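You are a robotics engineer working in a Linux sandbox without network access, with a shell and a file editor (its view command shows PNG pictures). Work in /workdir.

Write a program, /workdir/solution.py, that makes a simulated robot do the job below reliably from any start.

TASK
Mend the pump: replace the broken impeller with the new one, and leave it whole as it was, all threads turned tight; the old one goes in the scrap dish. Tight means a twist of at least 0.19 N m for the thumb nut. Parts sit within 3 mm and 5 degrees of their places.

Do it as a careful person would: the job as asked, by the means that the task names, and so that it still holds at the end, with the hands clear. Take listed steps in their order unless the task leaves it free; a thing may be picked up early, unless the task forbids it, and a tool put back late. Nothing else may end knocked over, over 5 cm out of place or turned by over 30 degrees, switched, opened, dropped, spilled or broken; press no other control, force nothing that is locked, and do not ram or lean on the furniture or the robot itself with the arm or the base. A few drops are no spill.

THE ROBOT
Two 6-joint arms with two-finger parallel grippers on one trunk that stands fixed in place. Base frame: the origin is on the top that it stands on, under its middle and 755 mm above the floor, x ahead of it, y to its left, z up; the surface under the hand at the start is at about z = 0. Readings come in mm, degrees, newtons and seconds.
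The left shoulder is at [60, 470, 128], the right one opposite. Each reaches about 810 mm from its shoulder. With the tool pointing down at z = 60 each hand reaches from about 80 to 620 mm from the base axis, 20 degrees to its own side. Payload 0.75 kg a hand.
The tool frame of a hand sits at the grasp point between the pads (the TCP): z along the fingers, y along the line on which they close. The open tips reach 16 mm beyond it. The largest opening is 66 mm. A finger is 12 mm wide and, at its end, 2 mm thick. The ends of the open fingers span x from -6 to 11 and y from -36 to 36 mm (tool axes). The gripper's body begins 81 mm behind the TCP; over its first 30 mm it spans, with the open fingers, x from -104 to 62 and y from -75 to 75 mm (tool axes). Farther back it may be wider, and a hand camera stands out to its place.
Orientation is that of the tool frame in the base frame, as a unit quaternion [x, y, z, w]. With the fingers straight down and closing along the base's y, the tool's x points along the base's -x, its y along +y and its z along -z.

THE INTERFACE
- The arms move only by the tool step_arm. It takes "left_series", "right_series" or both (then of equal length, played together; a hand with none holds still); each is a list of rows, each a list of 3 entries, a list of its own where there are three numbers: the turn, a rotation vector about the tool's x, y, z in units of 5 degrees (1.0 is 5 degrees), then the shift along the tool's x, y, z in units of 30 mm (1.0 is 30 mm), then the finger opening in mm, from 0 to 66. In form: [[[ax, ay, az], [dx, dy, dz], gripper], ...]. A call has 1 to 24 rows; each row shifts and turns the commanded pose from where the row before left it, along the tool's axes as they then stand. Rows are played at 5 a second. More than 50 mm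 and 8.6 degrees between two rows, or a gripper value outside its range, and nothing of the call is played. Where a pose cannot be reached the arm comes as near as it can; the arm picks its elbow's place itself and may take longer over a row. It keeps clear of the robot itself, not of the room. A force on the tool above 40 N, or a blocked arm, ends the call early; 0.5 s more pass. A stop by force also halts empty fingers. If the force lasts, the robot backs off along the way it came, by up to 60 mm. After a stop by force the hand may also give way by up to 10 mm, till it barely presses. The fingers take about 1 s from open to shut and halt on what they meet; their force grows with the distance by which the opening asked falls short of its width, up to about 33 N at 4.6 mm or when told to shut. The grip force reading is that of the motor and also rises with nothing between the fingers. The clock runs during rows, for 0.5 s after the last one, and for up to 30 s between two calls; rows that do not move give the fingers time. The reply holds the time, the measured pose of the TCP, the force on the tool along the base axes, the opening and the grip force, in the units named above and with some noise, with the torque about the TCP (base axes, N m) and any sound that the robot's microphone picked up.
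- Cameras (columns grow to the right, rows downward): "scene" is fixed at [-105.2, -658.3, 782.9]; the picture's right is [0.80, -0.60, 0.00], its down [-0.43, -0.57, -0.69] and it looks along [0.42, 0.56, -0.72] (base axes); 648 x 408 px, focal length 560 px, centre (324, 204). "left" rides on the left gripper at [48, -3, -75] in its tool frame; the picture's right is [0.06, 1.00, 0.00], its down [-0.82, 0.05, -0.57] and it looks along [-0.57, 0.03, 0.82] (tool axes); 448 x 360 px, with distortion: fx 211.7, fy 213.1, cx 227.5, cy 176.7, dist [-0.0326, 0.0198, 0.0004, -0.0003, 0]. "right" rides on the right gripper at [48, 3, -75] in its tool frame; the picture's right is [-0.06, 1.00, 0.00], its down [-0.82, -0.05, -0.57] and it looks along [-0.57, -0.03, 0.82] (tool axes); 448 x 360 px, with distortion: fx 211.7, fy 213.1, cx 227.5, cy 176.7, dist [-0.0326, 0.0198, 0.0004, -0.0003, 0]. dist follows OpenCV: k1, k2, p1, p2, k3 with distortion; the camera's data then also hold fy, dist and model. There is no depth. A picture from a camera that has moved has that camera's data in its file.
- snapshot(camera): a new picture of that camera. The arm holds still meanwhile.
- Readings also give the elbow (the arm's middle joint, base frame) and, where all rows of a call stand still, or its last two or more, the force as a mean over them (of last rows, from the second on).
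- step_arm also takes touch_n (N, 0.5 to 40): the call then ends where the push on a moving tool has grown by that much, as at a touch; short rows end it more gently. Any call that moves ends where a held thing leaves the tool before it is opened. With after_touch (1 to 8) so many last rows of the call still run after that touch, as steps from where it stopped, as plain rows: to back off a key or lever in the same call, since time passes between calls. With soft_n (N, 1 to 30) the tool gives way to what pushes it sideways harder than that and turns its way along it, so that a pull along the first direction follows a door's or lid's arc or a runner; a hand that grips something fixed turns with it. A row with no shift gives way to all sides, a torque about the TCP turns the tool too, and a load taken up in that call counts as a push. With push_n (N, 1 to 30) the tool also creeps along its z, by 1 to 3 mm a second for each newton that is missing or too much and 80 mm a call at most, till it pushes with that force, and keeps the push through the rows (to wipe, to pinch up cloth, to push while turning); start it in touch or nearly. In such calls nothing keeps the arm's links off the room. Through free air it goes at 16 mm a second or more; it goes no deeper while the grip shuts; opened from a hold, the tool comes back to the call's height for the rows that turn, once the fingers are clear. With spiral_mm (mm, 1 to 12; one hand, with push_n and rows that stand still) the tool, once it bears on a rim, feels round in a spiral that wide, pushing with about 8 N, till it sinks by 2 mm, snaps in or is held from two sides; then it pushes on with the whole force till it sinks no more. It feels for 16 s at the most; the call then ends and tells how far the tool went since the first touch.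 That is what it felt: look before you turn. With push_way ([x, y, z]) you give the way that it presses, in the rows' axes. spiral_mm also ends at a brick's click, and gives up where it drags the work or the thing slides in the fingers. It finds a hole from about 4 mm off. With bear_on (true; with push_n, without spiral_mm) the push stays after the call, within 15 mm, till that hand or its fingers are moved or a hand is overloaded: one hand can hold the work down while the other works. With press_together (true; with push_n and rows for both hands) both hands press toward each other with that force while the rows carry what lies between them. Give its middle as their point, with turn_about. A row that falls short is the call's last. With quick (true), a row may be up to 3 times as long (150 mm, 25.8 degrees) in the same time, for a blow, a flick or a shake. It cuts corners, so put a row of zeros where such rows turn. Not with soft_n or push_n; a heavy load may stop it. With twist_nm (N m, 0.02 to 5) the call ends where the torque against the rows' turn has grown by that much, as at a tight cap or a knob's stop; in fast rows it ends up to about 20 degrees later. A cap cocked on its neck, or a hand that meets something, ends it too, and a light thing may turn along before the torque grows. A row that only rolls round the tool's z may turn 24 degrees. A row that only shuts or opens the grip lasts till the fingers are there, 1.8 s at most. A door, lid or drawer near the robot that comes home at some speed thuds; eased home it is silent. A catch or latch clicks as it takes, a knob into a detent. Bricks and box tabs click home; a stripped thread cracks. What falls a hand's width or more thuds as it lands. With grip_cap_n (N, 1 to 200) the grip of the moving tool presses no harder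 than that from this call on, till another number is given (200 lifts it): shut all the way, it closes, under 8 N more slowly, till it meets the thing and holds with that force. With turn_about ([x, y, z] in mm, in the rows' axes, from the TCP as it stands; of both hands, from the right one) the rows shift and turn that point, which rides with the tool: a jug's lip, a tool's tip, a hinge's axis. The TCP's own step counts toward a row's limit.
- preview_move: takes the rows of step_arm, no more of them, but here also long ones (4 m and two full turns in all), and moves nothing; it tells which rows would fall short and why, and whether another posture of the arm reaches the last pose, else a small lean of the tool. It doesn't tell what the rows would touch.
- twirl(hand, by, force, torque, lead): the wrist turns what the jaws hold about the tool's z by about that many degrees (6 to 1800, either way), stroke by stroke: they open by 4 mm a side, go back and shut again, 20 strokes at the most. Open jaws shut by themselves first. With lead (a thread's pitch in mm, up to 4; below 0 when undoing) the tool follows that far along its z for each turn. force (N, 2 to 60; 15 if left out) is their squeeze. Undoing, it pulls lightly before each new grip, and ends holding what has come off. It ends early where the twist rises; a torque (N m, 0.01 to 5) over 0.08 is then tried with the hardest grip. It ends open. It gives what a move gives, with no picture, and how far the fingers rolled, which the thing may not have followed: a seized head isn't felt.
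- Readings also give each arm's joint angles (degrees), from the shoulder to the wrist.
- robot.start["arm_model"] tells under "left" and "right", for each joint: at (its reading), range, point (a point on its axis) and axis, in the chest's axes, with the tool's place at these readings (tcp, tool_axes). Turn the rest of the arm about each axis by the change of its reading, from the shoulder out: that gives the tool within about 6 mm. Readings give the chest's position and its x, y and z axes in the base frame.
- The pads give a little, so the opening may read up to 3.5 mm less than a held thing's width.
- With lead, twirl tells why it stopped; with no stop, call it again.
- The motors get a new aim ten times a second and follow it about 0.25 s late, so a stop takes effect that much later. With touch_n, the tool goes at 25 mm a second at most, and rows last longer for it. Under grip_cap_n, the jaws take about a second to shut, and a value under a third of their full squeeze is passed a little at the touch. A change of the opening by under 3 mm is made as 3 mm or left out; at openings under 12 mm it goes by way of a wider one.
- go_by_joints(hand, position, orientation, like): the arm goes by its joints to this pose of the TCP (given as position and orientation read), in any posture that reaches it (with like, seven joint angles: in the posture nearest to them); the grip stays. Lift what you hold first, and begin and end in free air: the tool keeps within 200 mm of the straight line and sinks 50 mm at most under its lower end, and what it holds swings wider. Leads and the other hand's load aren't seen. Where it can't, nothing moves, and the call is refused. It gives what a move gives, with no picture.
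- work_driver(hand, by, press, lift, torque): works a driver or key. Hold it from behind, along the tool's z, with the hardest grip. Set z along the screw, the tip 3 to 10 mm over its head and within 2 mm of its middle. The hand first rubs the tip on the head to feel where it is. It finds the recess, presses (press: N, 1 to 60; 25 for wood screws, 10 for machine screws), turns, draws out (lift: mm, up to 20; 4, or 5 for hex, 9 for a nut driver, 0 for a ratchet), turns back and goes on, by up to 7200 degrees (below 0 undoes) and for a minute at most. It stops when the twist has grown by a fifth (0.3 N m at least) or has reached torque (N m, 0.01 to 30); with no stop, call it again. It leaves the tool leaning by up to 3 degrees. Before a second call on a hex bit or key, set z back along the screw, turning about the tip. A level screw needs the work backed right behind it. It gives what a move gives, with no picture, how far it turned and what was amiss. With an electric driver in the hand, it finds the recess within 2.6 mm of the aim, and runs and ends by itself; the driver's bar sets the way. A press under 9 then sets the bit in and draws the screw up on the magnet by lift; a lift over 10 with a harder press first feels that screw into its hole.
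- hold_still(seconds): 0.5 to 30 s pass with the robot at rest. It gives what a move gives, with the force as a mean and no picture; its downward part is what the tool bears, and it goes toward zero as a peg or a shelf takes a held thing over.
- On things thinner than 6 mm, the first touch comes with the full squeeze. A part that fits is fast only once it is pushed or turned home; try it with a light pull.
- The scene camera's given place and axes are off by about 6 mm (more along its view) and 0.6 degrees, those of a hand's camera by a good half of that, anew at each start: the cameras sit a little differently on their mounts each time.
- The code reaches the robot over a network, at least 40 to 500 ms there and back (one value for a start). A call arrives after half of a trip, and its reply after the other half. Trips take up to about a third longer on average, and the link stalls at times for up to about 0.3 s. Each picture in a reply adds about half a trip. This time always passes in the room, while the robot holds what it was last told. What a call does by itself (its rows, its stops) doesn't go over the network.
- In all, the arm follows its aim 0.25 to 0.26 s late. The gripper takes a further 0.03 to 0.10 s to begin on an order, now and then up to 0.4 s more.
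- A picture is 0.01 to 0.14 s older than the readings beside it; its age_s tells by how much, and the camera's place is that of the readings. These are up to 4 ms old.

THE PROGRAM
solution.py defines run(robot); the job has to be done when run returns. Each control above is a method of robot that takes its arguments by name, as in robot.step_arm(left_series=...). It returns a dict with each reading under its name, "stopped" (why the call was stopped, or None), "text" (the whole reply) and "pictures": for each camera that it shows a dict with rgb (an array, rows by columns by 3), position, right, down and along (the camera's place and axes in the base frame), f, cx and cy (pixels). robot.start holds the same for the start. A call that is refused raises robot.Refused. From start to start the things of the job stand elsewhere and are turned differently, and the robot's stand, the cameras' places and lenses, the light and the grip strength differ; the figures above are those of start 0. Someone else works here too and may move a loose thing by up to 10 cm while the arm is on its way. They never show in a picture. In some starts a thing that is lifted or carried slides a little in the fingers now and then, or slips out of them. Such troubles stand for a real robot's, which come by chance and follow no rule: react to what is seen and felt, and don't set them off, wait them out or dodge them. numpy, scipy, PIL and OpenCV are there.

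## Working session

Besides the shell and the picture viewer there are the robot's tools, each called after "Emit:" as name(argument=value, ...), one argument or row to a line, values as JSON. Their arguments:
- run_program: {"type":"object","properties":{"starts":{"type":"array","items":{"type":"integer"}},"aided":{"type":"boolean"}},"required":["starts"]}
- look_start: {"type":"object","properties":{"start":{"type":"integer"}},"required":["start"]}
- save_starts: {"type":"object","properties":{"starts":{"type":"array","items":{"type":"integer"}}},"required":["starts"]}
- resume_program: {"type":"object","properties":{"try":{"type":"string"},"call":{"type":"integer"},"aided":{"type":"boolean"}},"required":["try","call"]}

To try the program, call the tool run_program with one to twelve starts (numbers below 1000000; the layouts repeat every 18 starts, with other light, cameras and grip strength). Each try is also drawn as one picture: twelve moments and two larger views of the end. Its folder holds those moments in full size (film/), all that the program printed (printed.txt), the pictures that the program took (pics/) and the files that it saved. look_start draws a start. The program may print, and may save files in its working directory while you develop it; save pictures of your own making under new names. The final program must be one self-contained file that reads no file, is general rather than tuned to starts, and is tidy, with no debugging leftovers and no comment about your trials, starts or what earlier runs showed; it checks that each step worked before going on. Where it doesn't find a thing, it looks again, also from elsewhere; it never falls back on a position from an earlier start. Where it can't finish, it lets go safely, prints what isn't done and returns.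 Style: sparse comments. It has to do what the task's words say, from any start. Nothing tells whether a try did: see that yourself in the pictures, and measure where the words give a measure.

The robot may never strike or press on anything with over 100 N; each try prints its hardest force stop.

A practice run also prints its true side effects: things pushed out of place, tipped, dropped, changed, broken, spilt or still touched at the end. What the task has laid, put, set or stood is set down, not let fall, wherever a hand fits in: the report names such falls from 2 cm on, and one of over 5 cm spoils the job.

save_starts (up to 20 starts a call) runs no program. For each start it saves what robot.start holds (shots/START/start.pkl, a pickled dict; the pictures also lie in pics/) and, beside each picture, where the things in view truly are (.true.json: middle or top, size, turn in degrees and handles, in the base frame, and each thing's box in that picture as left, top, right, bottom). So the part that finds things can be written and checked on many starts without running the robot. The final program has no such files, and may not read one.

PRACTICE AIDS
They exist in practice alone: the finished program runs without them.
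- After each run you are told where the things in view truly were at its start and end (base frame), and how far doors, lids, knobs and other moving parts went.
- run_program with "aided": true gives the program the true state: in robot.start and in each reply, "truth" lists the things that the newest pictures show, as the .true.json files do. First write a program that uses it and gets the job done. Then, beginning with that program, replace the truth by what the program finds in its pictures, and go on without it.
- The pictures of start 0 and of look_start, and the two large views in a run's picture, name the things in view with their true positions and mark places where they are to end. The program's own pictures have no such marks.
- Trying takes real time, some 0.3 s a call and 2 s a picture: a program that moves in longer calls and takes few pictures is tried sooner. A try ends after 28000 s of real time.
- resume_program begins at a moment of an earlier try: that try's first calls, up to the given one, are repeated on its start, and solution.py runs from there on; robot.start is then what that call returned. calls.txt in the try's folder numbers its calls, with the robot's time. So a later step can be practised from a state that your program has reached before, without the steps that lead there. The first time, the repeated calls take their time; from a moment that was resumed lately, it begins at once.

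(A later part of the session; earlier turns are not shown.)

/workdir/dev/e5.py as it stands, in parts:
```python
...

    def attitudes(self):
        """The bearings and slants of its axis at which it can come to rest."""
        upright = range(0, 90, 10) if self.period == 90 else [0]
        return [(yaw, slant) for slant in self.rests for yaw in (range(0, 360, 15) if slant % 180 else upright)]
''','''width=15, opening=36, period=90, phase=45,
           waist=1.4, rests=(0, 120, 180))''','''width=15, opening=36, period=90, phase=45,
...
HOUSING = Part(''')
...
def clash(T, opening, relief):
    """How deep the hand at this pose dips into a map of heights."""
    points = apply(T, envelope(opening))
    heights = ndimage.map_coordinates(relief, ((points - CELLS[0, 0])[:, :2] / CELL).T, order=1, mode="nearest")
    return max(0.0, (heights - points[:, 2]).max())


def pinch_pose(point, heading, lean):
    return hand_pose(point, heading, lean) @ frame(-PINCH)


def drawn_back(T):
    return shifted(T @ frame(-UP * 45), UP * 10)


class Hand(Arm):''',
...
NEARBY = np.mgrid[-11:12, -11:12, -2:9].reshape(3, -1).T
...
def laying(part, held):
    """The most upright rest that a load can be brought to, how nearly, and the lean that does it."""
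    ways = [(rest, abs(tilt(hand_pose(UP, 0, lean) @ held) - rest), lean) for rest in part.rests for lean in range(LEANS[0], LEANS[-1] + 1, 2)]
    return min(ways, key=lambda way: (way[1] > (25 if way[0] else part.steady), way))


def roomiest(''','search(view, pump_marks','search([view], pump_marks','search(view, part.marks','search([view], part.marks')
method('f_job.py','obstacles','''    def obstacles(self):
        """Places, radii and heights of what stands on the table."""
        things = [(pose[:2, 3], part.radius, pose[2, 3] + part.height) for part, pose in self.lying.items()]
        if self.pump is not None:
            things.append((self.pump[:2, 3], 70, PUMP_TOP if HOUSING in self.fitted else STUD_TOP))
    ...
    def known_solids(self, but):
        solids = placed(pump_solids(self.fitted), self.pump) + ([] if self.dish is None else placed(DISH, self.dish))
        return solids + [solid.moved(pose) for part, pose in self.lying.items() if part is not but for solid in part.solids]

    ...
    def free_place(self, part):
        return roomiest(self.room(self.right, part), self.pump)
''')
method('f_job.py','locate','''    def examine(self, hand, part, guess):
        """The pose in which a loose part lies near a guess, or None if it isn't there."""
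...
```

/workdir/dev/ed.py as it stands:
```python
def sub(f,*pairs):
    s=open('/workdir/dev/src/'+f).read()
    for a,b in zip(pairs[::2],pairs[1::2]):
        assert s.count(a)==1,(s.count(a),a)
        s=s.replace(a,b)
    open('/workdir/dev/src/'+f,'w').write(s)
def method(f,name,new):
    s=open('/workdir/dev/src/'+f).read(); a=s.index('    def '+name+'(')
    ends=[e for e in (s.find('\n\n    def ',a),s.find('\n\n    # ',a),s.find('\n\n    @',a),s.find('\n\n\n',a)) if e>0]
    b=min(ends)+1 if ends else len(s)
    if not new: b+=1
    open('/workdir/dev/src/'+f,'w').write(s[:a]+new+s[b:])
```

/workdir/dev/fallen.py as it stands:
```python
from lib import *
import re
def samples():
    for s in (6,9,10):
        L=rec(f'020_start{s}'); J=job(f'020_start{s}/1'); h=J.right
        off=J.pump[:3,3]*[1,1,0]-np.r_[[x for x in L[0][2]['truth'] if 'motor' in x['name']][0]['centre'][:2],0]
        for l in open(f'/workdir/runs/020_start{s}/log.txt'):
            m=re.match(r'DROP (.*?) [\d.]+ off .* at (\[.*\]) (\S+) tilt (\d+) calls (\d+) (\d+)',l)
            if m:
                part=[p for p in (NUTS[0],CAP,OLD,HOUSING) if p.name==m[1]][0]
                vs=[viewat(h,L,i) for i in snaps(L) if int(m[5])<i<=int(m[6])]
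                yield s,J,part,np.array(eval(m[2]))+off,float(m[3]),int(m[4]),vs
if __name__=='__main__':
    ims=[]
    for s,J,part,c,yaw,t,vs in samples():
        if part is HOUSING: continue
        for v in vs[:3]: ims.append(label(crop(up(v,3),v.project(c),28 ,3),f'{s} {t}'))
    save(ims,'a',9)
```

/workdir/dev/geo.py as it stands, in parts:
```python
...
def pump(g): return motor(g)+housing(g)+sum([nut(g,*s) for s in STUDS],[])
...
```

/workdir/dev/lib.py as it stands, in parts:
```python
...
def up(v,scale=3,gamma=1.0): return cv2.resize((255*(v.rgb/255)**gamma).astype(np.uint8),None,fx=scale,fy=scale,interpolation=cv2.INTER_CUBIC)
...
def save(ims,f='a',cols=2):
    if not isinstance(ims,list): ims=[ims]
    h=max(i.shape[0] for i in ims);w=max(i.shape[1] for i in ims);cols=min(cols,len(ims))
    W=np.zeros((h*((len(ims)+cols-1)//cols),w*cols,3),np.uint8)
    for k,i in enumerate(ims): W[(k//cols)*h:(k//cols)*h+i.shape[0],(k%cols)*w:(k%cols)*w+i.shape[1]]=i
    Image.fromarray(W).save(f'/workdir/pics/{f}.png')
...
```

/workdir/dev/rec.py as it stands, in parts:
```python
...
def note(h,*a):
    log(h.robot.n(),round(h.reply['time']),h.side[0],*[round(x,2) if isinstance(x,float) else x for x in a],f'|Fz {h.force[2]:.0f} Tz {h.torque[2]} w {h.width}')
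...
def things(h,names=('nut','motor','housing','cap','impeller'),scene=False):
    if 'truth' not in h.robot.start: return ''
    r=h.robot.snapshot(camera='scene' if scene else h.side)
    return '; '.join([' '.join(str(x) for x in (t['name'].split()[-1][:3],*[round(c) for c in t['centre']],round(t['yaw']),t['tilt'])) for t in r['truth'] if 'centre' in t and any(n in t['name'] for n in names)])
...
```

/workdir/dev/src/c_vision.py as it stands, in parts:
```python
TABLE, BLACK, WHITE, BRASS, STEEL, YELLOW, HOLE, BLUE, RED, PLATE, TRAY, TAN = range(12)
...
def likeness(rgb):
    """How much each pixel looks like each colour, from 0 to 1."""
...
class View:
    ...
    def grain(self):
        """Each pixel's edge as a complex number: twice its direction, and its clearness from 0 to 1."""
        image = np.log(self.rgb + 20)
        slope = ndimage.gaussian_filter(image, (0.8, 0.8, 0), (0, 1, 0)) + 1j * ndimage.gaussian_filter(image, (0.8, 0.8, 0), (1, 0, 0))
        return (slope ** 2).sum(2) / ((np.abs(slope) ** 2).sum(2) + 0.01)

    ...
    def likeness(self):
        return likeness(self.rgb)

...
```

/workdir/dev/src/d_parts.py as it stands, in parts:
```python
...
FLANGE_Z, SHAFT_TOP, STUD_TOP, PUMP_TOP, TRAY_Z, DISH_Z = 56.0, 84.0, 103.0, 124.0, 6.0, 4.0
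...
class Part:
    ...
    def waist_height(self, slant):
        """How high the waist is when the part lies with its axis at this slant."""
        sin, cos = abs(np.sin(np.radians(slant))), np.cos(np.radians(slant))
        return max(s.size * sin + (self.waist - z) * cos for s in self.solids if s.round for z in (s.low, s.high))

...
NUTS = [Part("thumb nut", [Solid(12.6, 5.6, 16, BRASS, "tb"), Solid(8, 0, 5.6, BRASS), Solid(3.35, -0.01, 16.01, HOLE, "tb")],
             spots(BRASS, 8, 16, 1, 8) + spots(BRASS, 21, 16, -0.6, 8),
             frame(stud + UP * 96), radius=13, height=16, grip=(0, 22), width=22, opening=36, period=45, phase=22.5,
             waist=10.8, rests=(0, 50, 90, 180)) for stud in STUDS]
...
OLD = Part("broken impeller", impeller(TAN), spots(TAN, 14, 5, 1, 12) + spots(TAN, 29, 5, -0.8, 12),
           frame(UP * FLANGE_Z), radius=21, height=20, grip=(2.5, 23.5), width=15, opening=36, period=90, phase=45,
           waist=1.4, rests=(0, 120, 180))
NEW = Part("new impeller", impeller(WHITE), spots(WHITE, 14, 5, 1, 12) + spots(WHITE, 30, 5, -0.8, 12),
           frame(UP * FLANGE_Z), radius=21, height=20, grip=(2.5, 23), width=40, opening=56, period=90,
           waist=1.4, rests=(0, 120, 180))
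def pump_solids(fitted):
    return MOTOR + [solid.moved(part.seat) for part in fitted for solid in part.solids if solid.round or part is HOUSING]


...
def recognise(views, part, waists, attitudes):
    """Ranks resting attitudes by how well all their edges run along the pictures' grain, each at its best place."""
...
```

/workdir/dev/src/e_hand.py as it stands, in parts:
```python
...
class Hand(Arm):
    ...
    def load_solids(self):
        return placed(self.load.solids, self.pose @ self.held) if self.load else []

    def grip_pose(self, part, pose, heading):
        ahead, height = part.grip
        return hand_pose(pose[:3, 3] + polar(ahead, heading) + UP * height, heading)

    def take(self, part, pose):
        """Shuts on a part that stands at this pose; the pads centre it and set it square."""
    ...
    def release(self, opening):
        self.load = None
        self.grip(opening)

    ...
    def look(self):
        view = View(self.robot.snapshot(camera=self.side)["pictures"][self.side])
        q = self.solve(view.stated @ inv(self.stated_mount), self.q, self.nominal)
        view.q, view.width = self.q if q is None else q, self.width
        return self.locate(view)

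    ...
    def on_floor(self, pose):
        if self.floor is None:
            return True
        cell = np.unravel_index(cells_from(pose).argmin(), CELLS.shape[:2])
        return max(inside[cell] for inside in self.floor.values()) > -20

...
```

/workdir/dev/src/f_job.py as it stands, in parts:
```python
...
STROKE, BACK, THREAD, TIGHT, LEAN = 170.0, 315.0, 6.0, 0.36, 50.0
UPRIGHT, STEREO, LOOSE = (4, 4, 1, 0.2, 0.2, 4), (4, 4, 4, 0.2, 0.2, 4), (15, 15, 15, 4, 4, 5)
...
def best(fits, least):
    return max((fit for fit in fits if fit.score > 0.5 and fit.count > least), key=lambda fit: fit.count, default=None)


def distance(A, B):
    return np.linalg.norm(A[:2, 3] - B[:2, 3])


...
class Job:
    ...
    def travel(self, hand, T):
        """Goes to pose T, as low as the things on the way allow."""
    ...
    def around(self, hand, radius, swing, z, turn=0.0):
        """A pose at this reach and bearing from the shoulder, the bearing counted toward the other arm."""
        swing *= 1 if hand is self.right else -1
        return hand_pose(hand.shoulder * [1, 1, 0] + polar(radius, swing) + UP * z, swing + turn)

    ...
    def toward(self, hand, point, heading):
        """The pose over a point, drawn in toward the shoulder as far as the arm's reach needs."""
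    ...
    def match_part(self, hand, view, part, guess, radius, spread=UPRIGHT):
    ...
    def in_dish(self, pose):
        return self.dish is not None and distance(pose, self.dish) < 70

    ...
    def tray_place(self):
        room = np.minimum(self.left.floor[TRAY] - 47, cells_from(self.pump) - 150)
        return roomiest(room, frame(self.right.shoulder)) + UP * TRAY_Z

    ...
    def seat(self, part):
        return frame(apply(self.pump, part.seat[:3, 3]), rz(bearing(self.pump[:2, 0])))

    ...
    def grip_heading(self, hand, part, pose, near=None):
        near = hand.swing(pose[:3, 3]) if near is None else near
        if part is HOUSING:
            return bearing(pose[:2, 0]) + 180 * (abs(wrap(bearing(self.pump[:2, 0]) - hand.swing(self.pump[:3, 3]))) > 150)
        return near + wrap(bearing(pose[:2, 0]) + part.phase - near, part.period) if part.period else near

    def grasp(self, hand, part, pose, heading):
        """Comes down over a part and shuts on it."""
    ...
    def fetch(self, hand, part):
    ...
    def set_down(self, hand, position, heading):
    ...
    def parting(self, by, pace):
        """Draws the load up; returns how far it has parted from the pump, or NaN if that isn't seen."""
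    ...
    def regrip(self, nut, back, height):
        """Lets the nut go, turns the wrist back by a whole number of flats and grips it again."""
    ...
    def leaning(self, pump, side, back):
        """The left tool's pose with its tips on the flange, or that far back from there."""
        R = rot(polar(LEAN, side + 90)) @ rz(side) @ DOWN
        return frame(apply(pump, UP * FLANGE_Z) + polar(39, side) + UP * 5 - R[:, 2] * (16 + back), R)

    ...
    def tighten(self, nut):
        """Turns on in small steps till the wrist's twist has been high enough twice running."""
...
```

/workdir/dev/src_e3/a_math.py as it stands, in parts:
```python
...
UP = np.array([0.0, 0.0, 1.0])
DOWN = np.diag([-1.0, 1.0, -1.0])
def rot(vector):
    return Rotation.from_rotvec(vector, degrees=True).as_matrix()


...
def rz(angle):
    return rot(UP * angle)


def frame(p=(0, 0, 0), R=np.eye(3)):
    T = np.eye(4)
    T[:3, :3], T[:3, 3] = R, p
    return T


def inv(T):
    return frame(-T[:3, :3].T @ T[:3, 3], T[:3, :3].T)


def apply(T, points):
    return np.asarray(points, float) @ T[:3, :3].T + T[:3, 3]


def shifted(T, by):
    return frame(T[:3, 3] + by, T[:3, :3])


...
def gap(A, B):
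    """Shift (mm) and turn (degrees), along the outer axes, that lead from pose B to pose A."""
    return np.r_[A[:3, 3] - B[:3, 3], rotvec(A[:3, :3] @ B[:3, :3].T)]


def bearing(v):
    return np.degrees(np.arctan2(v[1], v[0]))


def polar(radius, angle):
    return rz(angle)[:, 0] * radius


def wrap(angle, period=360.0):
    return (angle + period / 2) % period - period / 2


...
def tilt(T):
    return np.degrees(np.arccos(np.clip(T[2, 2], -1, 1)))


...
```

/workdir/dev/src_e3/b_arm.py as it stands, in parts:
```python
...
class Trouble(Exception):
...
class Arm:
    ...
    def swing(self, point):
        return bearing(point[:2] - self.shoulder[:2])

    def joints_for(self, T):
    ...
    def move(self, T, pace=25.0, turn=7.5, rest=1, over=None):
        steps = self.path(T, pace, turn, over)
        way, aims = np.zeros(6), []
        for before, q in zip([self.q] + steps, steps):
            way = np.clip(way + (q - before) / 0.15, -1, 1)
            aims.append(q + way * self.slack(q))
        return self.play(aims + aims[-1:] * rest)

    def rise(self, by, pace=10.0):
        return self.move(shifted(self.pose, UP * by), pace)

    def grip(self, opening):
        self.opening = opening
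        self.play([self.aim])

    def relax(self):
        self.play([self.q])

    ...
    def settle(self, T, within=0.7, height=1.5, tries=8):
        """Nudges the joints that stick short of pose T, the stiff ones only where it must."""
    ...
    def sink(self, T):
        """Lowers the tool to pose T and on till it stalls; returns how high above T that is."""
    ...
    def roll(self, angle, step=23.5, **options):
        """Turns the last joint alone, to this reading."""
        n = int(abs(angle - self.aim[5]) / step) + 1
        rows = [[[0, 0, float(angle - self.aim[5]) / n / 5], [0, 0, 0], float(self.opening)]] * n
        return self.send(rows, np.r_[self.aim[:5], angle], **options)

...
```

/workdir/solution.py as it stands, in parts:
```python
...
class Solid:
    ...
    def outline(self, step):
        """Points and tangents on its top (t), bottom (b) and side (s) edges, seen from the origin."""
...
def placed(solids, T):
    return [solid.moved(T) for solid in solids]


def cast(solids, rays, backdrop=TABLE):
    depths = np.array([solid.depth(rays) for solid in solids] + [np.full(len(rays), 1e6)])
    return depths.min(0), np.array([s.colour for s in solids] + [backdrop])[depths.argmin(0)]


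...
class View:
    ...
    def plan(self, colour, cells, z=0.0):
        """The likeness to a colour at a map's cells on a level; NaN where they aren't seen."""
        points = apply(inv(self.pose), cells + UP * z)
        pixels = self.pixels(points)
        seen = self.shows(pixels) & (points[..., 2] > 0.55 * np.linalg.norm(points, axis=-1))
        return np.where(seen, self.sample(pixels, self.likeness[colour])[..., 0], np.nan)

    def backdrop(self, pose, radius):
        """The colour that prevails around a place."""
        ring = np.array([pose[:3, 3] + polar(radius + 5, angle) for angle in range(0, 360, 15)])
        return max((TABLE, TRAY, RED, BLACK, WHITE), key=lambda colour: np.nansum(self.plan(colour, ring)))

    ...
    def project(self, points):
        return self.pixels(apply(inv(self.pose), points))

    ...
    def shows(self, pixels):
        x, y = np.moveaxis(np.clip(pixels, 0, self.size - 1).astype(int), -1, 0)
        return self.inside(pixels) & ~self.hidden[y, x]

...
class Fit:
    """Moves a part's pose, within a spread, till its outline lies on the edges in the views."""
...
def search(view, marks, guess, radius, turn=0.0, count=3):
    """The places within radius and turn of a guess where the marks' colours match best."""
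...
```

```bash
cd /workdir/dev && python3 - <<'E'
s=open('e5.py').read()
a=s.index("method('f_job.py','locate'"); s=s[:a]
s=s.replace('''    def attitudes(self):
        """The bearings and slants of its axis at which it can come to rest."""
        upright = range(0, 90, 10) if self.period == 90 else [0]
        return [(yaw, slant) for slant in self.rests for yaw in (range(0, 360, 15) if slant % 180 else upright)]
''','''    def attitudes(self, yaw):
        """The ways in which it can come to rest."""
        level = [rz(yaw + turn) @ rot((0, slant, 0)) for slant in (0, 180) for turn in range(0, max(self.period // 2, 1) * 2, 10)[:9 if self.period == 90 else 1]]
        return level + [rz(turn) @ rot((0, slant, 0)) @ rz(45) for slant in self.rests[1:-1] for turn in range(0, 360, 15)]
''').replace("range(0, max(self.period // 2, 1) * 2, 10)[:9 if self.period == 90 else 1]","range(0, 90, 10 if self.period == 90 else 90)")
s+=r"""
method('d_parts.py','resting','')
method('d_parts.py','waist_height','''    def waist_height(self, R):
        \"\"\"How high the waist is when the part rests in this attitude.\"\"\"
        return max(s.size * np.hypot(*R[:2, 2]) + (self.waist - z) * R[2, 2] for s in self.solids if s.round for z in (s.low, s.high))
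''')
t=open('src/d_parts.py').read(); t=t[:t.index('def recognise')]+'''def recognise(views, part, places, attitudes):
    \"\"\"Ranks attitudes by how well the part's edges run along the pictures' grain, each on the best of the places.\"\"\"
    ranked, middle = [], places.mean(0)
    for R in attitudes:
        waist, scores = middle + UP * part.waist_height(R), np.zeros(len(places))
        pose = frame(waist - part.waist * R[:, 2], R)
        for view in views:
            solids = placed(part.solids, inv(view.pose) @ pose)
            points, tangents = map(np.vstack, zip(*[s.outline(2.0 / view.focal[0], "tbs") for s in solids if s.high - s.low > 2]))
            keep = (cast(solids, points / points[:, 2:])[0] > points[:, 2] - 0.3) & view.shows(view.pixels(points))
            normals = view.normals(points[keep], tangents[keep]) @ [1, 1j]
            pixels = view.pixels(points[keep]) + (view.project(waist + places - middle) - view.project(waist))[:, None]
            x, y = np.moveaxis(np.clip(pixels.round(), 0, view.size - 1).astype(int), -1, 0)
            scores += (view.grain[y, x] @ normals.conj() ** 2).real - 0.2 * len(normals)
        ranked.append((float(scores.max()) / len(views), shifted(pose, places[scores.argmax()] - middle)))
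    return sorted(ranked, key=lambda entry: -entry[0])
'''
open('src/d_parts.py','w').write(t)
method('e_hand.py','take','''    def take(self, part, pose, width=None):
        \"\"\"Shuts on a part that lies at this pose; the pads centre it and set it square.\"\"\"
        if part.period < 90 and upright(pose):
            pose = frame(pose[:3, 3], rz(self.heading - part.phase))
        held, opening = inv(self.pose) @ pose, self.opening
        self.grip(0)
        if part not in NUTS or np.abs(held[:3, 3] - [0, 0, 22]).max() > 2: note(self, "take", part.name, held[:3, 3])  #D
        if not -3 < self.width - (width or part.width) < 4:
            self.grip(opening)
            return False
        square = rot(np.degrees(np.cross(held[:3, 2], held[:3, 2] * [1, 0, 1])))
        self.load, self.held = part, frame(held[:3, 3] * [1, 0, 1], square @ held[:3, :3])
        return True
''')
sub('a_math.py','''def hand_pose(''','''def upright(T):
    return tilt(T) < 20


def hand_pose(''')
method('f_job.py','locate','''    def examine(self, hand, part, guess):
        \"\"\"The pose in which a loose part lies near a guess, or None if it isn't there.\"\"\"
        point, heading = guess[:3, 3] + UP * (part.height + 55), self.grip_heading(hand, part, guess)
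        relief, aside = self.relief(hand, part, point), 110 if wrap(heading - hand.swing(point)) < 0 else -110
        views, attitudes = [], part.attitudes(bearing(guess[:2, 0]))
        for headings in ([heading + aside, heading], [heading - aside]):
            views += [view.behind(self.known_solids(part), guess[2, 3] + part.height) for view in self.look_around(hand, point, headings, relief)]
            if part is HOUSING:
                fit = best(filter(None, (self.match_part(hand, view, part, guess, 30) for view in views)), 0)
                pose = fit and fit.pose
                break
            match, near = search(views, part.marks, guess, 30, count=1)[0]
            ranked = recognise(views, part, near[:3, 3] + NEARBY, attitudes)
            note(hand, "recognised", part.name, match, gap(near, guess)[:2], rank(ranked), things(hand, (part.name[-3:],)))  #D
            pose = ranked[0][1] if match > 0.12 and ranked[0][0] > 14 else None
            if match < 0.12 or ranked[0][0] > 5 + max(score for score, other in ranked if not upright(other)):
                break
        if pose is None or not upright(pose):
            return pose
        fit = Fit(views, part.solids, pose, STEREO, backdrop=views[0].backdrop(pose, part.radius), reaches=(5, 3, 2, 2))
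        note(hand, "found", part.name, round(fit.count), round(fit.score, 2), gap(fit.pose, pose)[[0, 1, 2, 5]], fit.pose[:3, 3])  #D
        return fit.pose if fit.score > 0.5 else pose

    def sweep(self, hand, part):
        \"\"\"Where a loose part may be: where it was last, then where its colour shows on the table or on the pump.\"\"\"
        last, known = self.lying[part], self.known_solids(part)
        if upright(last):
            yield last
        for centre in (last[:3, 3] * [1, 1, 0], self.around(hand, 330, 15, 0)[:3, 3]):
            views = self.look_around(hand, centre + UP * 200, hand.swing(centre) + np.array([-120, 0, 120]), self.relief(hand, part, centre))
            found = []
            for guess, radius in [(frame(centre), 290)] + [(frame(apply(self.pump, UP * z)), 60) for z in (FLANGE_Z, 76, 96)]:
                shown = [view.behind(known, guess[2, 3] + part.height) for view in views]
                found += search(shown, part.marks, guess, radius, 180.0 if part is HOUSING else 0.0, 5)
            found = [(match, pose) for match, pose in found if match > 0.2 and self.may_lie(hand, part, pose)]
            found.sort(key=lambda entry: distance(entry[1], last) / 1500 - entry[0])
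            note(hand, "sweep", *[f"{match:.2f} {pose[:3, 3].round()}" for match, pose in found[:5]])  #D
            yield from (pose for _, pose in found[:4])

    def may_lie(self, hand, part, pose):
        taken = any(other is not part and distance(pose, at) < 15 for other, at in self.lying.items())
        return not taken and (hand.on_floor(pose) or self.in_dish(pose) or distance(pose, self.pump) < 110)

    def locate(self, hand, part):
        for guess in self.sweep(hand, part):
            pose = self.examine(hand, part, guess)
            if pose is not None and self.may_lie(hand, part, pose):
                self.lying[part] = pose
                return pose
        raise Trouble(f"the {part.name} can't be found")

    def clear_heading(self, hand, part, pose, relief):
        \"\"\"A heading at which the hand has room to grip a standing part from above, or None.\"\"\"
        for heading in self.grip_heading(hand, part, pose) + np.array([0, -90, 90, 180]):
            grips = [hand.grip_pose(part, pose, heading + roll) for roll in (range(-100, 101, 20) if part in NUTS else [0])]
            if part is HOUSING or max(clash(T, part.opening, relief) for T in grips) < 4 and hand.joints_for(grips[len(grips) // 2]) is not None:
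                return heading
        return None
''')
sub('f_job.py','''            taken = any(other is not part and distance(pose, at) < 15 for other, at in self.lying.items())
            if score > 0.4 and (hand.on_floor(pose) or self.in_dish(pose)) and not taken:
''','''            if score > 0.4:
''')
method('f_job.py','fetch','''    def fetch(self, hand, part):
        \"\"\"Takes a loose part up; one that has fallen over or is hemmed in is first set upright in the open.\"\"\"
        for _ in range(8):
            if hand.load is part and upright(frame(R=DOWN) @ hand.held):
                return
            if hand.load:
                self.lay(hand)
            pose = self.locate(hand, part)
            relief = self.relief(hand, part, pose[:3, 3])
            heading = self.clear_heading(hand, part, pose, relief) if upright(pose) else None
            if heading is None:
                self.pinch(hand, part, pose, relief)
                self.lay(hand)
                continue
            self.grasp(hand, part, pose, heading)
            if part in NUTS:
                hand.centre(part)
            del self.lying[part]
            hand.rise(15, pace=5)
        raise Trouble(f"the {part.name} can't be set upright")

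    def swoop(self, hand, T):
        \"\"\"Goes to a leaning pose; the hand turns high above everything.\"\"\"
        self.travel(hand, self.toward(hand, aloft(hand.pose)[:3, 3], hand.heading))
        self.travel(hand, aloft(T))
        hand.move(T, pace=15)

    def plan_pinch(self, hand, part, pose, relief):
        \"\"\"The tool's pose at a part's waist from which the part can be turned the farthest upright.\"\"\"
        waist = apply(pose, UP * part.waist) + UP * max(8.5 - part.waist_height(pose), 0)
        slanted, plans = 20 < tilt(pose) < 160, []
        for turn, lean in product(range(0, 360, 180 if slanted else 90 if part.period == 90 else 15), LEANS):
            T = pinch_pose(waist, bearing(pose[:2, 2 if slanted else 0]) + turn, lean)
            depth = max(clash(T, part.span, relief), clash(drawn_back(T), 66, relief))
            if depth < 8 and hand.reaches(T, drawn_back(T), aloft(drawn_back(T))):
                rest, miss, _ = laying(part, inv(T) @ pose)
                strain = np.abs(hand.joints_for(T)[3:] - [0, 70, 0]).max()
                plans.append((12 * depth + rest + miss / 4 + abs(lean) / 20 + strain / 30, T))
        if not plans:
            raise Trouble(f"the {part.name} lies where the hand can't get at it")
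        note(hand, "plans", len(plans), min(plan[0] for plan in plans))  #D
        return min(plans, key=lambda plan: plan[0])[1]

    def pinch(self, hand, part, pose, relief):
        T, views = self.plan_pinch(hand, part, pose, relief), []
        note(hand, "pinch", part.name, tilt(pose), T[:3, 3], "axis", T[:3, 2], hand.joints_for(T))  #D
        hand.opening = 66
        self.swoop(hand, drawn_back(T))
        for aside in (-18, 18):
            hand.move(shifted(drawn_back(T), aside * T[:3, 1]), pace=8)
            views.append(hand.look())
        place = apply(pose, UP * part.waist) - UP * part.waist_height(pose)
        score, seen = recognise(views, part, place + 0.7 * (NEARBY - NEARBY.mean(0)), [pose[:3, :3]])[0]
        note(hand, "seen", score, gap(seen, pose)[:3])  #D
        if score > 8:
            T, pose = seen @ inv(pose) @ T, seen
        hand.opening = part.span
        for back, within in ((25, 2.0), (0, 1.0)):
            hand.move(T @ frame(-UP * back), pace=5)
            hand.settle(T @ frame(-UP * back), within, 1.5 * within)
        note(hand, "at", gap(hand.pose, T))  #D
        if hand.take(part, pose, NEW.width if part is OLD else None):
            del self.lying[part]
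        hand.rise(20, pace=5)
        hand.move(aloft(hand.pose), pace=15)
        if not hand.load:
            raise Trouble(f"the {part.name} couldn't be gripped")

    def lay(self, hand):
        \"\"\"Sets the load down as upright as the wrist can turn it, where the hand has room to go on turning it.\"\"\"
        part, plans = hand.load, []
        rest, miss, lean = laying(part, hand.held)
        room, relief = self.room(hand, part), ndimage.grey_dilation(self.relief(hand, part, self.pump[:3, 3]), 5)
        places = [roomiest(room, self.around(hand, 300, swing, 0)) for swing in range(-45, 50, 15)]
        for place, heading in product(places, range(0, 360, 20)):
            poses = [pinch_pose(place + UP * 9, heading, each) for each in ((lean, LEANS[0], LEANS[-1]) if rest else [lean])]
            poses += [drawn_back(T) for T in poses]
            if hand.reaches(*poses, *map(aloft, poses)):
                plans.append((12 * max(clash(T, 66, relief) for T in poses) + distance(poses[0], hand.pose) / 30, place, heading))
        if not plans:
            raise Trouble("there is no room to put a part down")
        cost, place, heading = min(plans, key=lambda plan: plan[0])
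        note(hand, "lay", part.name, rest, miss, "lean", lean, "heading", heading, place, cost, len(plans))  #D
        T = hand_pose(np.zeros(3), heading, lean)
        T = shifted(T, place + UP * part.waist_height(T @ hand.held) - apply(T @ hand.held, UP * part.waist))
        self.swoop(hand, shifted(T, UP * 20))
        hand.sink(T)
        self.lying[part] = frame(place)
        hand.release(part.span)
        hand.move(drawn_back(hand.pose), pace=8)
        hand.move(aloft(hand.pose), pace=15)
''')
sub('d_parts.py','''    def attitudes(self''','''    @property
    def span(self):
        return min(2 * self.radius + 14, 66)

    def attitudes(self''')
sub('b_arm.py','''    def read(self, reply):''','''    def reaches(self, *poses):
        return all(self.joints_for(T) is not None for T in poses)

    def read(self, reply):''')
method('f_job.py','parting','''    def parting(self, by, pace):
        \"\"\"Draws the load up; returns how far it has parted from the pump, or NaN if that isn't seen.\"\"\"
        hand, part, start = self.right, self.right.load, self.right.pose
        solids = pump_solids([other for other in self.fitted if other is not part])
        hand.rise(by, pace)
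        view, carried = hand.look(), hand.pose @ inv(start) @ self.pump
        fit = max((Fit([view], solids, pose, (3, 3, 6, 3, 3, 2), hand.load_solids(), reaches=(10, 7, 5, 3, 2, 2))
                   for pose in (self.pump, carried)), key=lambda fit: fit.count)
        note(hand, "parted", part.name, round(fit.count), fit.score, (inv(fit.pose @ part.seat) @ carried @ part.seat)[2, 3], tilt(fit.pose))  #D
        return (inv(fit.pose @ part.seat) @ carried @ part.seat)[2, 3] if fit.score > 0.3 else np.nan
''')
sub('f_job.py','''            while True:
                height += (hand.q[5] + STROKE) / 360
''','''            while height < THREAD - 1.5 or self.unscrews():
                height += (hand.q[5] + STROKE) / 360
''','''    def remove_nut(self''','''    def unscrews(self):
        \"\"\"Tries a small turn: a nut that only rests on the end of its thread won't take it.\"\"\"
        hand = self.right
        hand.roll(hand.q[5] - 5)
        turns = hand.twist > -0.3
        note(hand, "probe", hand.twist)  #D
        hand.relax()
        return turns

    def remove_nut(self''','''        hand.roll(STROKE)
        start = hand.pose''','''        hand.roll(STROKE, twist_nm=0.2)
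        start = hand.pose''',
'''        hand.relax()
        self.lying[part] = frame([*apply''','''        self.lying[part] = frame([*apply''',
'''        hand.relax()
        hand.release(opening)''','''        hand.release(opening)''',
'''            hand.relax()
            hand.release(34)''','''            hand.release(34)''',
'''            hand.relax()
            self.regrip(nut, -90''','''            self.regrip(nut, -90''',
'''            if part.period >= 90:
                turn =''','''            if part in NUTS and (abs(hand.held[0, 3]) > 1.5 or tilt(frame(R=DOWN) @ hand.held) > 4):
                break
            if part.period >= 90:
                turn =''',
'''        tight = self.tighten(nut)''','''        tight = self.tighten(nut, np.clip(np.median(idle or [0.05]), 0.02, 0.2) + TIGHT)''',
'6.0, 0.36, 50.0','6.0, 0.28, 50.0',
'all(hand.joints_for(self.leaning(pump, side, back)) is not None for back in (-10, 150))','hand.reaches(*(self.leaning(pump, side, back) for back in (-10, 150)))',
'if hand.joints_for(T) is not None:','if hand.reaches(T):',' and hand.joints_for(grips[len(grips) // 2]) is not None',' and hand.reaches(grips[len(grips) // 2])',
'''            if hand.lost and hand.lost not in self.fitted:
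                self.lying''','''            if hand.lost and hand.lost not in self.fitted and distance(hand.pose, self.seat(hand.lost)) < 8:
                self.fitted.append(hand.lost)
            elif hand.lost and hand.lost not in self.fitted:
                self.lying''',
'''                place = self.free_place(hand.load) if hand is self.right else self.tray_place()
                self.set_down(hand, place, hand.swing(place))
''','''                self.lay(hand)
''')
method('f_job.py','tighten','''    def tighten(self, nut, goal):
        \"\"\"Turns on in small steps till the wrist's twist is at the goal twice running, or stays just short of it.\"\"\"
        hand = self.right
        if hand.q[5] > 110:
            self.regrip(nut, -90, 0.0)
        twists = np.zeros(1)
        while len(twists) < 24 and twists[-2:].min() < goal and (twists > goal - 0.05).sum() < 5:
            hand.roll(hand.aim[5] + (2.5 if twists[-1] < goal - 0.05 else 1.0))
            twists = np.append(twists, hand.twist)
        note(hand, "twists", goal, twists[1:])  #D
        return (twists > goal - 0.05).sum() > 1
''')
""".replace('\\"','"')
open('e5.py','w').write(s)
E
cp -r src src_e4 && python3 e5.py && cat >> rec.py <<'E'
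def rank(R):
    seen=[];out=[]
    for sc,P in R:
        r=round(tilt(P)); y=round(bearing(P[:2,2 if r%180 else 0]))
        if not any(r==r2 and (abs(wrap(y-y2))<60 or r%180==0) for y2,r2 in seen): seen.append((y,r)); out.append(f'{sc:.0f}:{r}/{y}')
    return ' '.join(out[:3])+f' at {R[0][1][:3,3].round(1)}'
E
./mk.sh && python3 -m pyflakes ../solution.py 2>/dev/null | head; sed -n 1,50p src/d_parts.py
```

```text
STUD_ANGLES = (0, 115, -115)
STUDS = [polar(52, angle) for angle in STUD_ANGLES]
FLANGE_Z, SHAFT_TOP, STUD_TOP, PUMP_TOP, TRAY_Z, DISH_Z = 56.0, 84.0, 103.0, 124.0, 6.0, 4.0


def spots(colour, radius, z, weight, count=6, centre=np.zeros(3)):
    """Marks on a circle where a colour is (or, with a weight under 0, is not) to be seen."""
    return [(colour, centre + polar(radius, 360 * (k + 0.5) / count) + UP * z, weight / count) for k in range(count)]


@dataclass(eq=False)
class Part:
    """A part's shape (mm, from the middle of its foot), its seat in the pump and how it is gripped."""
    name: str
    solids: list
    marks: list
    seat: np.ndarray
    radius: float
    height: float
    grip: tuple
    width: float
    opening: float
    period: float = 0.0
    phase: float = 0.0
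    waist: float = 0.0
    rests: tuple = (0,)
    steady: float = 25.0

    @property
    def span(self):
        return min(2 * self.radius + 14, 66)

    def attitudes(self, yaw):
        """The ways in which it can come to rest."""
        level = [rz(yaw + turn) @ rot((0, slant, 0)) for slant in (0, 180) for turn in range(0, 90, 10 if self.period == 90 else 90)]
        return level + [rz(turn) @ rot((0, slant, 0)) @ rz(45) for slant in self.rests[1:-1] for turn in range(0, 360, 15)]

    def waist_height(self, R):
        """How high the waist is when the part rests in this attitude."""
        return max(s.size * np.hypot(*R[:2, 2]) + (self.waist - z) * R[2, 2] for s in self.solids if s.round for z in (s.low, s.high))


def impeller(colour):
    vanes = [Solid((21, 1.2), 2.7, 16.5, colour, "ts", frame(R=rz(angle))) for angle in (0, 90)]
    return [Solid(21, 0, 2.7, colour, "t"), Solid(7, 2.7, 20, colour), Solid(3.4, -0.01, 20.01, HOLE, "tb")] + vanes


def housing():
    outlet = frame((0, 0, 20.5), rot((0, -90, 0)))
    solids = [Solid(32, 0, 40, WHITE, "tbs"), Solid(15, 40, 68, WHITE, "t"), Solid(16.2, 40, 63, WHITE),
```

```bash
cd /workdir/dev && cat > t44.py <<'E'
from fallen import *
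import lib,time
def note(h,*a): print('    ',*[round(x,2) if isinstance(x,float) else x for x in a])
lib.note=note; lib.things=lambda *a,**k:''
for s,J,part,c,yaw,t,vs in samples():
    if s==6 and part is OLD: continue
    h=J.right; t0=time.time(); print(s,part.name,t,c)
    it=iter(vs); J.look_around=lambda hand,point,headings,relief: [next(it) for _ in headings]
    J.fitted=[OLD]; J.lying={}
    pose=J.examine(h,part,frame(c*[1,1,0]+[6,-5,0],rz(yaw+90)))
    if pose is None: print('none'); continue
    R=J.relief(h,part,pose[:3,3])
    if upright(pose): print('    heading',J.clear_heading(h,part,pose,R)); continue
    try: T=J.plan_pinch(h,part,pose,R)
    except Trouble as e: print(e); continue
    h.load,h.held=part,inv(T)@pose; print('     pinch',T[:3,2],h.joints_for(T))
    J.swoop=lambda hand,T: print('     put',T[:3,3],h.joints_for(T)); h.sink=h.release=h.move=lambda *a,**k:0
    J.lay(h); h.load=None; print('    ',round(time.time()-t0,1))
E
python3 t44.py 2>&1 | sed 's/  */ /g;s/\[ /[/g' | cut -c1-150
```

```text
6 thumb nut 180 [437.78 -457.74 8. ]
 recognised thumb nut 0.87 [-10. 6.] 54:180/100 27:0/-80 18:50/180 at [433.8 -457.7 16. ] 
 recognised thumb nut 0.84 [-10. 6.] 61:180/100 24:0/-80 13:50/180 at [434.8 -457.7 15. ] 
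 plans 124 94.05
 pinch [0.05 0.61 -0.79] [-18.35 22.76 111.75 43.74 63.32 49.35]
 lay thumb nut 90 2.0 lean -50 heading 220 [360. -470. 0.] 1.97 99
 put [367.84 -463.42 43.28] [13.85 30.57 97.57 -18.53 98.26 158.36]
 8.6
6 thumb nut 180 [283.78 -449.74 8. ]
 recognised thumb nut 0.82 [-10. 8.] 49:180/178 23:0/-2 12:50/180 at [280.8 -449.7 15. ] 
 recognised thumb nut 0.78 [-10. 4.] 53:180/178 18:0/-2 8:50/-60 at [280.8 -449.7 15. ] 
 plans 158 92.74
 pinch [-0.59 0.18 -0.79] [-3.08 18.29 119.81 10.07 79.29 8.05]
 lay thumb nut 90 2.0 lean -50 heading 60 [360. -470. 0.] 2.91 99
 put [354.88 -478.86 43.28] [-32.94 6.8 139.1 64.39 59.54 -141.1 ]
 9.3
6 thumb nut 180 [526.78 -506.74 8. ]
 recognised thumb nut 0.77 [-10. 6.] 55:180/-84 26:0/96 15:90/-150 at [522.8 -507.7 14. ] 
 recognised thumb nut 0.74 [-10. 4.] 63:180/-84 20:0/96 10:50/90 at [522.8 -507.7 14. ] 
 plans 85 99.59
 pinch [0.04 0.26 -0.97] [-11.87 30.45 88.77 18.44 62.55 77.56]
 lay thumb nut 90 25.0 lean -50 heading 220 [350. -550. 0.] 5.08 99
 put [357.6 -543.62 45.4 ] [3.39 27.12 103.44 -25.81 92.85 151.93]
 8.3
6 housing 0 [428.78 -645.74 34. ]
 found housing 425 0.92 [-0.55 -0.36 -0.79 -0.12] [425.67 -647.39 -0.77]
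 heading -21.370553312600247
6 shaft cap 180 [422.78 -326.74 7. ]
 recognised shaft cap 0.92 [-8. 4.] 44:180/-122 38:0/58 17:90/90 at [420.8 -327.7 12. ] 
 recognised shaft cap 0.92 [-8. 4.] 43:180/-122 37:0/58 14:90/75 at [420.8 -327.7 12. ] 
 plans 121 98.37
 pinch [-0.08 -0.25 -0.97] [27.65 24.54 99.17 -10.2 67.37 -41.06]
 lay shaft cap 90 25.0 lean -50 heading 260 [395. -390. 0.] 1.07 99
 put [396.44 -381.82 40.69] [33.34 30.38 98.52 -32.45 90.34 144.49]
 4.9
9 thumb nut 180 [345.99 -433.15 8. ]
 recognised thumb nut 0.9 [-6. 6.] 56:180/75 32:0/-105 15:50/180 at [346. -433.1 18. ] 
 recognised thumb nut 0.9 [-6. 6.] 57:180/75 30:0/-105 9:50/15 at [347. -433.1 17. ] 
 plans 166 92.93
 pinch [-0.53 0.31 -0.79] [-4.26 24.7 107.68 15.81 84.58 15.16]
 lay thumb nut 90 2.0 lean -50 heading 60 [360. -470. 0.] 1.07 94
 put [354.88 -478.86 43.28] [-32.96 6.02 140.18 63. 60.56 -143.24]
 8.4
10 thumb nut 90 [342.22 -367.7 12. ]
 recognised thumb nut 0.48 [2. 2.] 26:90/-90 12:50/150 10:90/90 at [347.2 -360.9 10.6] 
 recognised thumb nut 0.49 [2. 2.] 21:90/-90 9:50/0 9:90/75 at [346.2 -360.9 11.6] 
 plans 16 4.03
 pinch [0. 0.62 -0.79] [-6.97 9.39 133.63 45.68 54.37 48.92]
 lay thumb nut 0 2.0 lean -50 heading 60 [350. -390. 0.] 0.48 101
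 put [346.53 -396.01 41.47] [-15.59 1.19 148.33 74.45 49.5 -138.14]
 5.9
10 thumb nut 50 [287.22 -321.7 11. ]
 recognised thumb nut 0.13 [6. 4.] 36:50/-165 18:0/34 16:50/135 at [298.2 -321.6 6.1] 
 recognised thumb nut 0.21 [4. 2.] 35:50/-165 11:0/34 6:50/120 at [297.2 -321.6 6.1] 
 plans 13 2.32
 pinch [0.25 0.07 -0.97] [36.47 -8.26 144.51 -14.1 30.35 31.81]
 lay thumb nut 0 1.0 lean 34 heading 260 [330. -320. 0.] 1.7 125
 put [328.33 -329.47 38.93] [6.95 -1.11 140.09 48.63 43.04 68.76]
 5.7
10 thumb nut 90 [420.22 -325.7 12. ]
 recognised thumb nut 0.61 [2. 6.] 26:90/-60 13:90/120 7:50/-30 at [420.8 -317.3 11.6] 
 recognised thumb nut 0.6 [2. 6.] 25:90/-60 13:90/120 7:50/-30 at [420.8 -317.3 11.6] 
 plans 7 55.38
 pinch [0.13 -0.22 -0.97] [28.84 17.85 109. -21.8 54.43 101.49]
 lay thumb nut 50 5.0 lean -50 heading 260 [350. -390. 0.] 2.4 101
 put [351.21 -383.16 43.7 ] [36.74 24.44 108.89 -34.92 88.06 151.71]
 7.3
10 housing 0 [341.22 -431.7 34. ]
 found housing 416 0.83 [-0.15 -0.25 -0.48 0.02] [349.19 -434.03 1.2 ]
 heading -44.371524222134155
10 shaft cap 90 [414.22 -250.7 7. ]
 recognised shaft cap 0.91 [-6. 6.] 31:90/45 29:90/-135 24:0/46 at [412.3 -254.6 8. ] 
 recognised shaft cap 0.85 [-4. 6.] 27:90/-135 25:90/45 23:0/46 at [421.2 -245.7 8. ] 
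 plans 7 8.13
 pinch [0.54 0.54 -0.64] [23.56 12.14 139.2 135.33 25.16 -153.95]
 lay shaft cap 0 2.0 lean 38 heading 280 [325. -295. 0.] 3.16 125
 put [326.85 -305.48 34.59] [8.53 7.13 132.34 46.39 54.08 55.02]
 2.7
10 broken impeller 129 [199.22 -140.7 12. ]
 recognised broken impeller 0.78 [-6. -2.] 60:129/30 11:112/30 7:180/-152 at [193.3 -146.2 18. ] 
 recognised broken impeller 0.78 [-8. 0.] 45:129/30 6:112/30 5:180/-122 at [193.3 -146.2 18. ] 
 plans 6 113.54
 pinch [0. 0. -1.] [67.12 11.13 116.62 -3.23 52.41 38.71]
 lay broken impeller 112 1.0 lean -16 heading 260 [350. -390. 0.] 8.28 101
 put [349.99 -390.06 52.34] [24.09 5.28 121.24 -18.02 63.47 133.5 ]
 12.9
```

```bash
cd /workdir/dev && cat > e6.py <<'E'
from ed import *
sub('d_parts.py','''[s.outline(2.0 / view.focal[0], "tbs") for s in solids if s.high - s.low > 2]))''','''[s.outline((1 if s.colour == HOLE else 2) / view.focal[0], "tbs")
                                                    for s in solids if s.high - s.low > 2]))''')
method('f_job.py','look_around','''    def look_around(self, hand, point, headings, relief, back=0.0):
        """Takes pictures from over or short of a point, as much higher as the turning hand needs."""
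        hand.opening, views = 66, []
        for heading in headings:
            T = self.toward(hand, point - polar(back, heading), heading)
            lift = max(clash(T @ frame(R=rz(angle)), 66, relief + 12) for angle in range(0, 360, 20))
            self.travel(hand, self.toward(hand, T[:3, 3] + UP * lift, heading))
            views.append(hand.look())
        return views
''')
method('f_job.py','examine','''    def examine(self, hand, part, guess):
        """The pose in which a loose part lies near a guess, or None if it isn't there."""
        place, heading, known = guess[:3, 3], self.grip_heading(hand, part, guess), self.known_solids(part)
        relief, aside = self.relief(hand, part, place), 110 if wrap(heading - hand.swing(place)) < 0 else -110
        views = self.look_around(hand, place + UP * (part.height + 55), (heading + aside, heading), relief)
        views = [view.behind(known, place[2] + part.height) for view in views]
        if part is HOUSING:
            fit = best(filter(None, (self.match_part(hand, view, part, guess, 30) for view in views)), 0)
            if fit is None:
                return None
            pose = fit.pose
        else:
            match, near = search(views, part.marks, guess, 30, count=1)[0]
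            places, attitudes = near[:3, 3] + NEARBY, part.attitudes(bearing(guess[:2, 0]))
            ranked = recognise(views, part, places, attitudes)
            note(hand, "recognised", part.name, match, gap(near, guess)[:2], rank(ranked), things(hand, (part.name[-3:],)))  #D
            score, pose = ranked[0]
            if match > 0.08 and score < 5 + max(other for other, at in ranked if not upright(at)):
                headings = bearing(pose[:2, 2]) + np.array([0, 180])
                views += [view.behind(known, place[2] + part.height) for view in self.look_around(hand, near[:3, 3] + UP * 50, headings, relief, 50)]
                ranked = recognise(views, part, places, attitudes)
                note(hand, "recognised", rank(ranked))  #D
                score, pose = ranked[0]
            if match < 0.08 or score < 13:
                return None
        if not upright(pose):
            return pose
        fit = Fit(views, part.solids, pose, STEREO, backdrop=views[0].backdrop(pose, part.radius), reaches=(5, 3, 2, 2))
        note(hand, "found", part.name, round(fit.count), round(fit.score, 2), gap(fit.pose, pose)[[0, 1, 2, 5]], fit.pose[:3, 3])  #D
        return fit.pose if fit.score > 0.5 else pose
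''')
E
python3 e6.py; cat > t45.py <<'E'
from fallen import *
ims=[]
for s,J,part,c,yaw,t,vs in samples():
    if s==6 and part is OLD: continue
    out=[]
    for V in (vs[3:],vs):
        F=search(V,part.marks,frame(c*[1,1,0]+[40,30,0]),290,180. if part is HOUSING else 0.,6)
        out.append(' '.join(f"{m:.2f}{'*' if distance(p,frame(c))<14 else '' if J.right.on_floor(p) else 'x'}" for m,p in F))
    print(s,part.name[-4:],t,' | '.join(out))
    if s==10 and part in NUTS: v=vs[3]; ims+=[up(v,1),np.dstack([v.likeness[BRASS]*255]*3).astype(np.uint8)]
save(ims[::2]+ims[1::2],'a',3)
E
python3 t45.py
```

```text
6  nut 180 0.97* 0.76x 0.47 0.43 0.33x 0.33x | 0.86* 0.76x 0.71x 0.62x 0.60x 0.60x
6  nut 180 0.98* 0.81x 0.74x 0.72x 0.69 0.67x | 0.88* 0.74x 0.72x 0.69 0.67x 0.64
6  nut 180 0.97* 0.96 0.44x 0.28 0.26 0.25* | 0.88 0.85* 0.77x 0.57 0.37 0.33x
6 sing 0 0.82* 0.81x 0.81x 0.81x 0.81x 0.80x | 0.83 0.81x 0.81x 0.81x 0.81x 0.80
6  cap 180 0.88* 0.38x 0.23 0.23 0.19 0.19x | 0.86* 0.76x 0.64x 0.32x 0.23 0.23
9  nut 180 0.96* 0.74 0.71 0.69 0.68 0.62 | 0.89* 0.74 0.71 0.68 0.62 0.60
10  nut 90 0.73 0.70 0.69 0.64 0.62 0.59 | 0.65 0.64 0.64 0.63 0.59 0.58
10  nut 50 0.81 0.78 0.75 0.72 0.71 0.69 | 0.75 0.72 0.71 0.70 0.69 0.66
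10  nut 90 0.83* 0.79 0.73 0.62 0.42 0.39 | 0.79 0.75 0.73 0.73 0.70 0.68*
10 sing 0 0.97* 0.83* 0.83* 0.81 0.81 0.81 | 0.85* 0.81 0.81 0.81 0.81 0.81
10  cap 90 0.70* 0.23 0.22 0.19 0.18 0.18 | 0.80 0.74* 0.23 0.23 0.23 0.20x
10 ller 129 0.89* 0.49 0.43 0.42 0.38 0.37* | 0.76* 0.71 0.66 0.56 0.54 0.53
```

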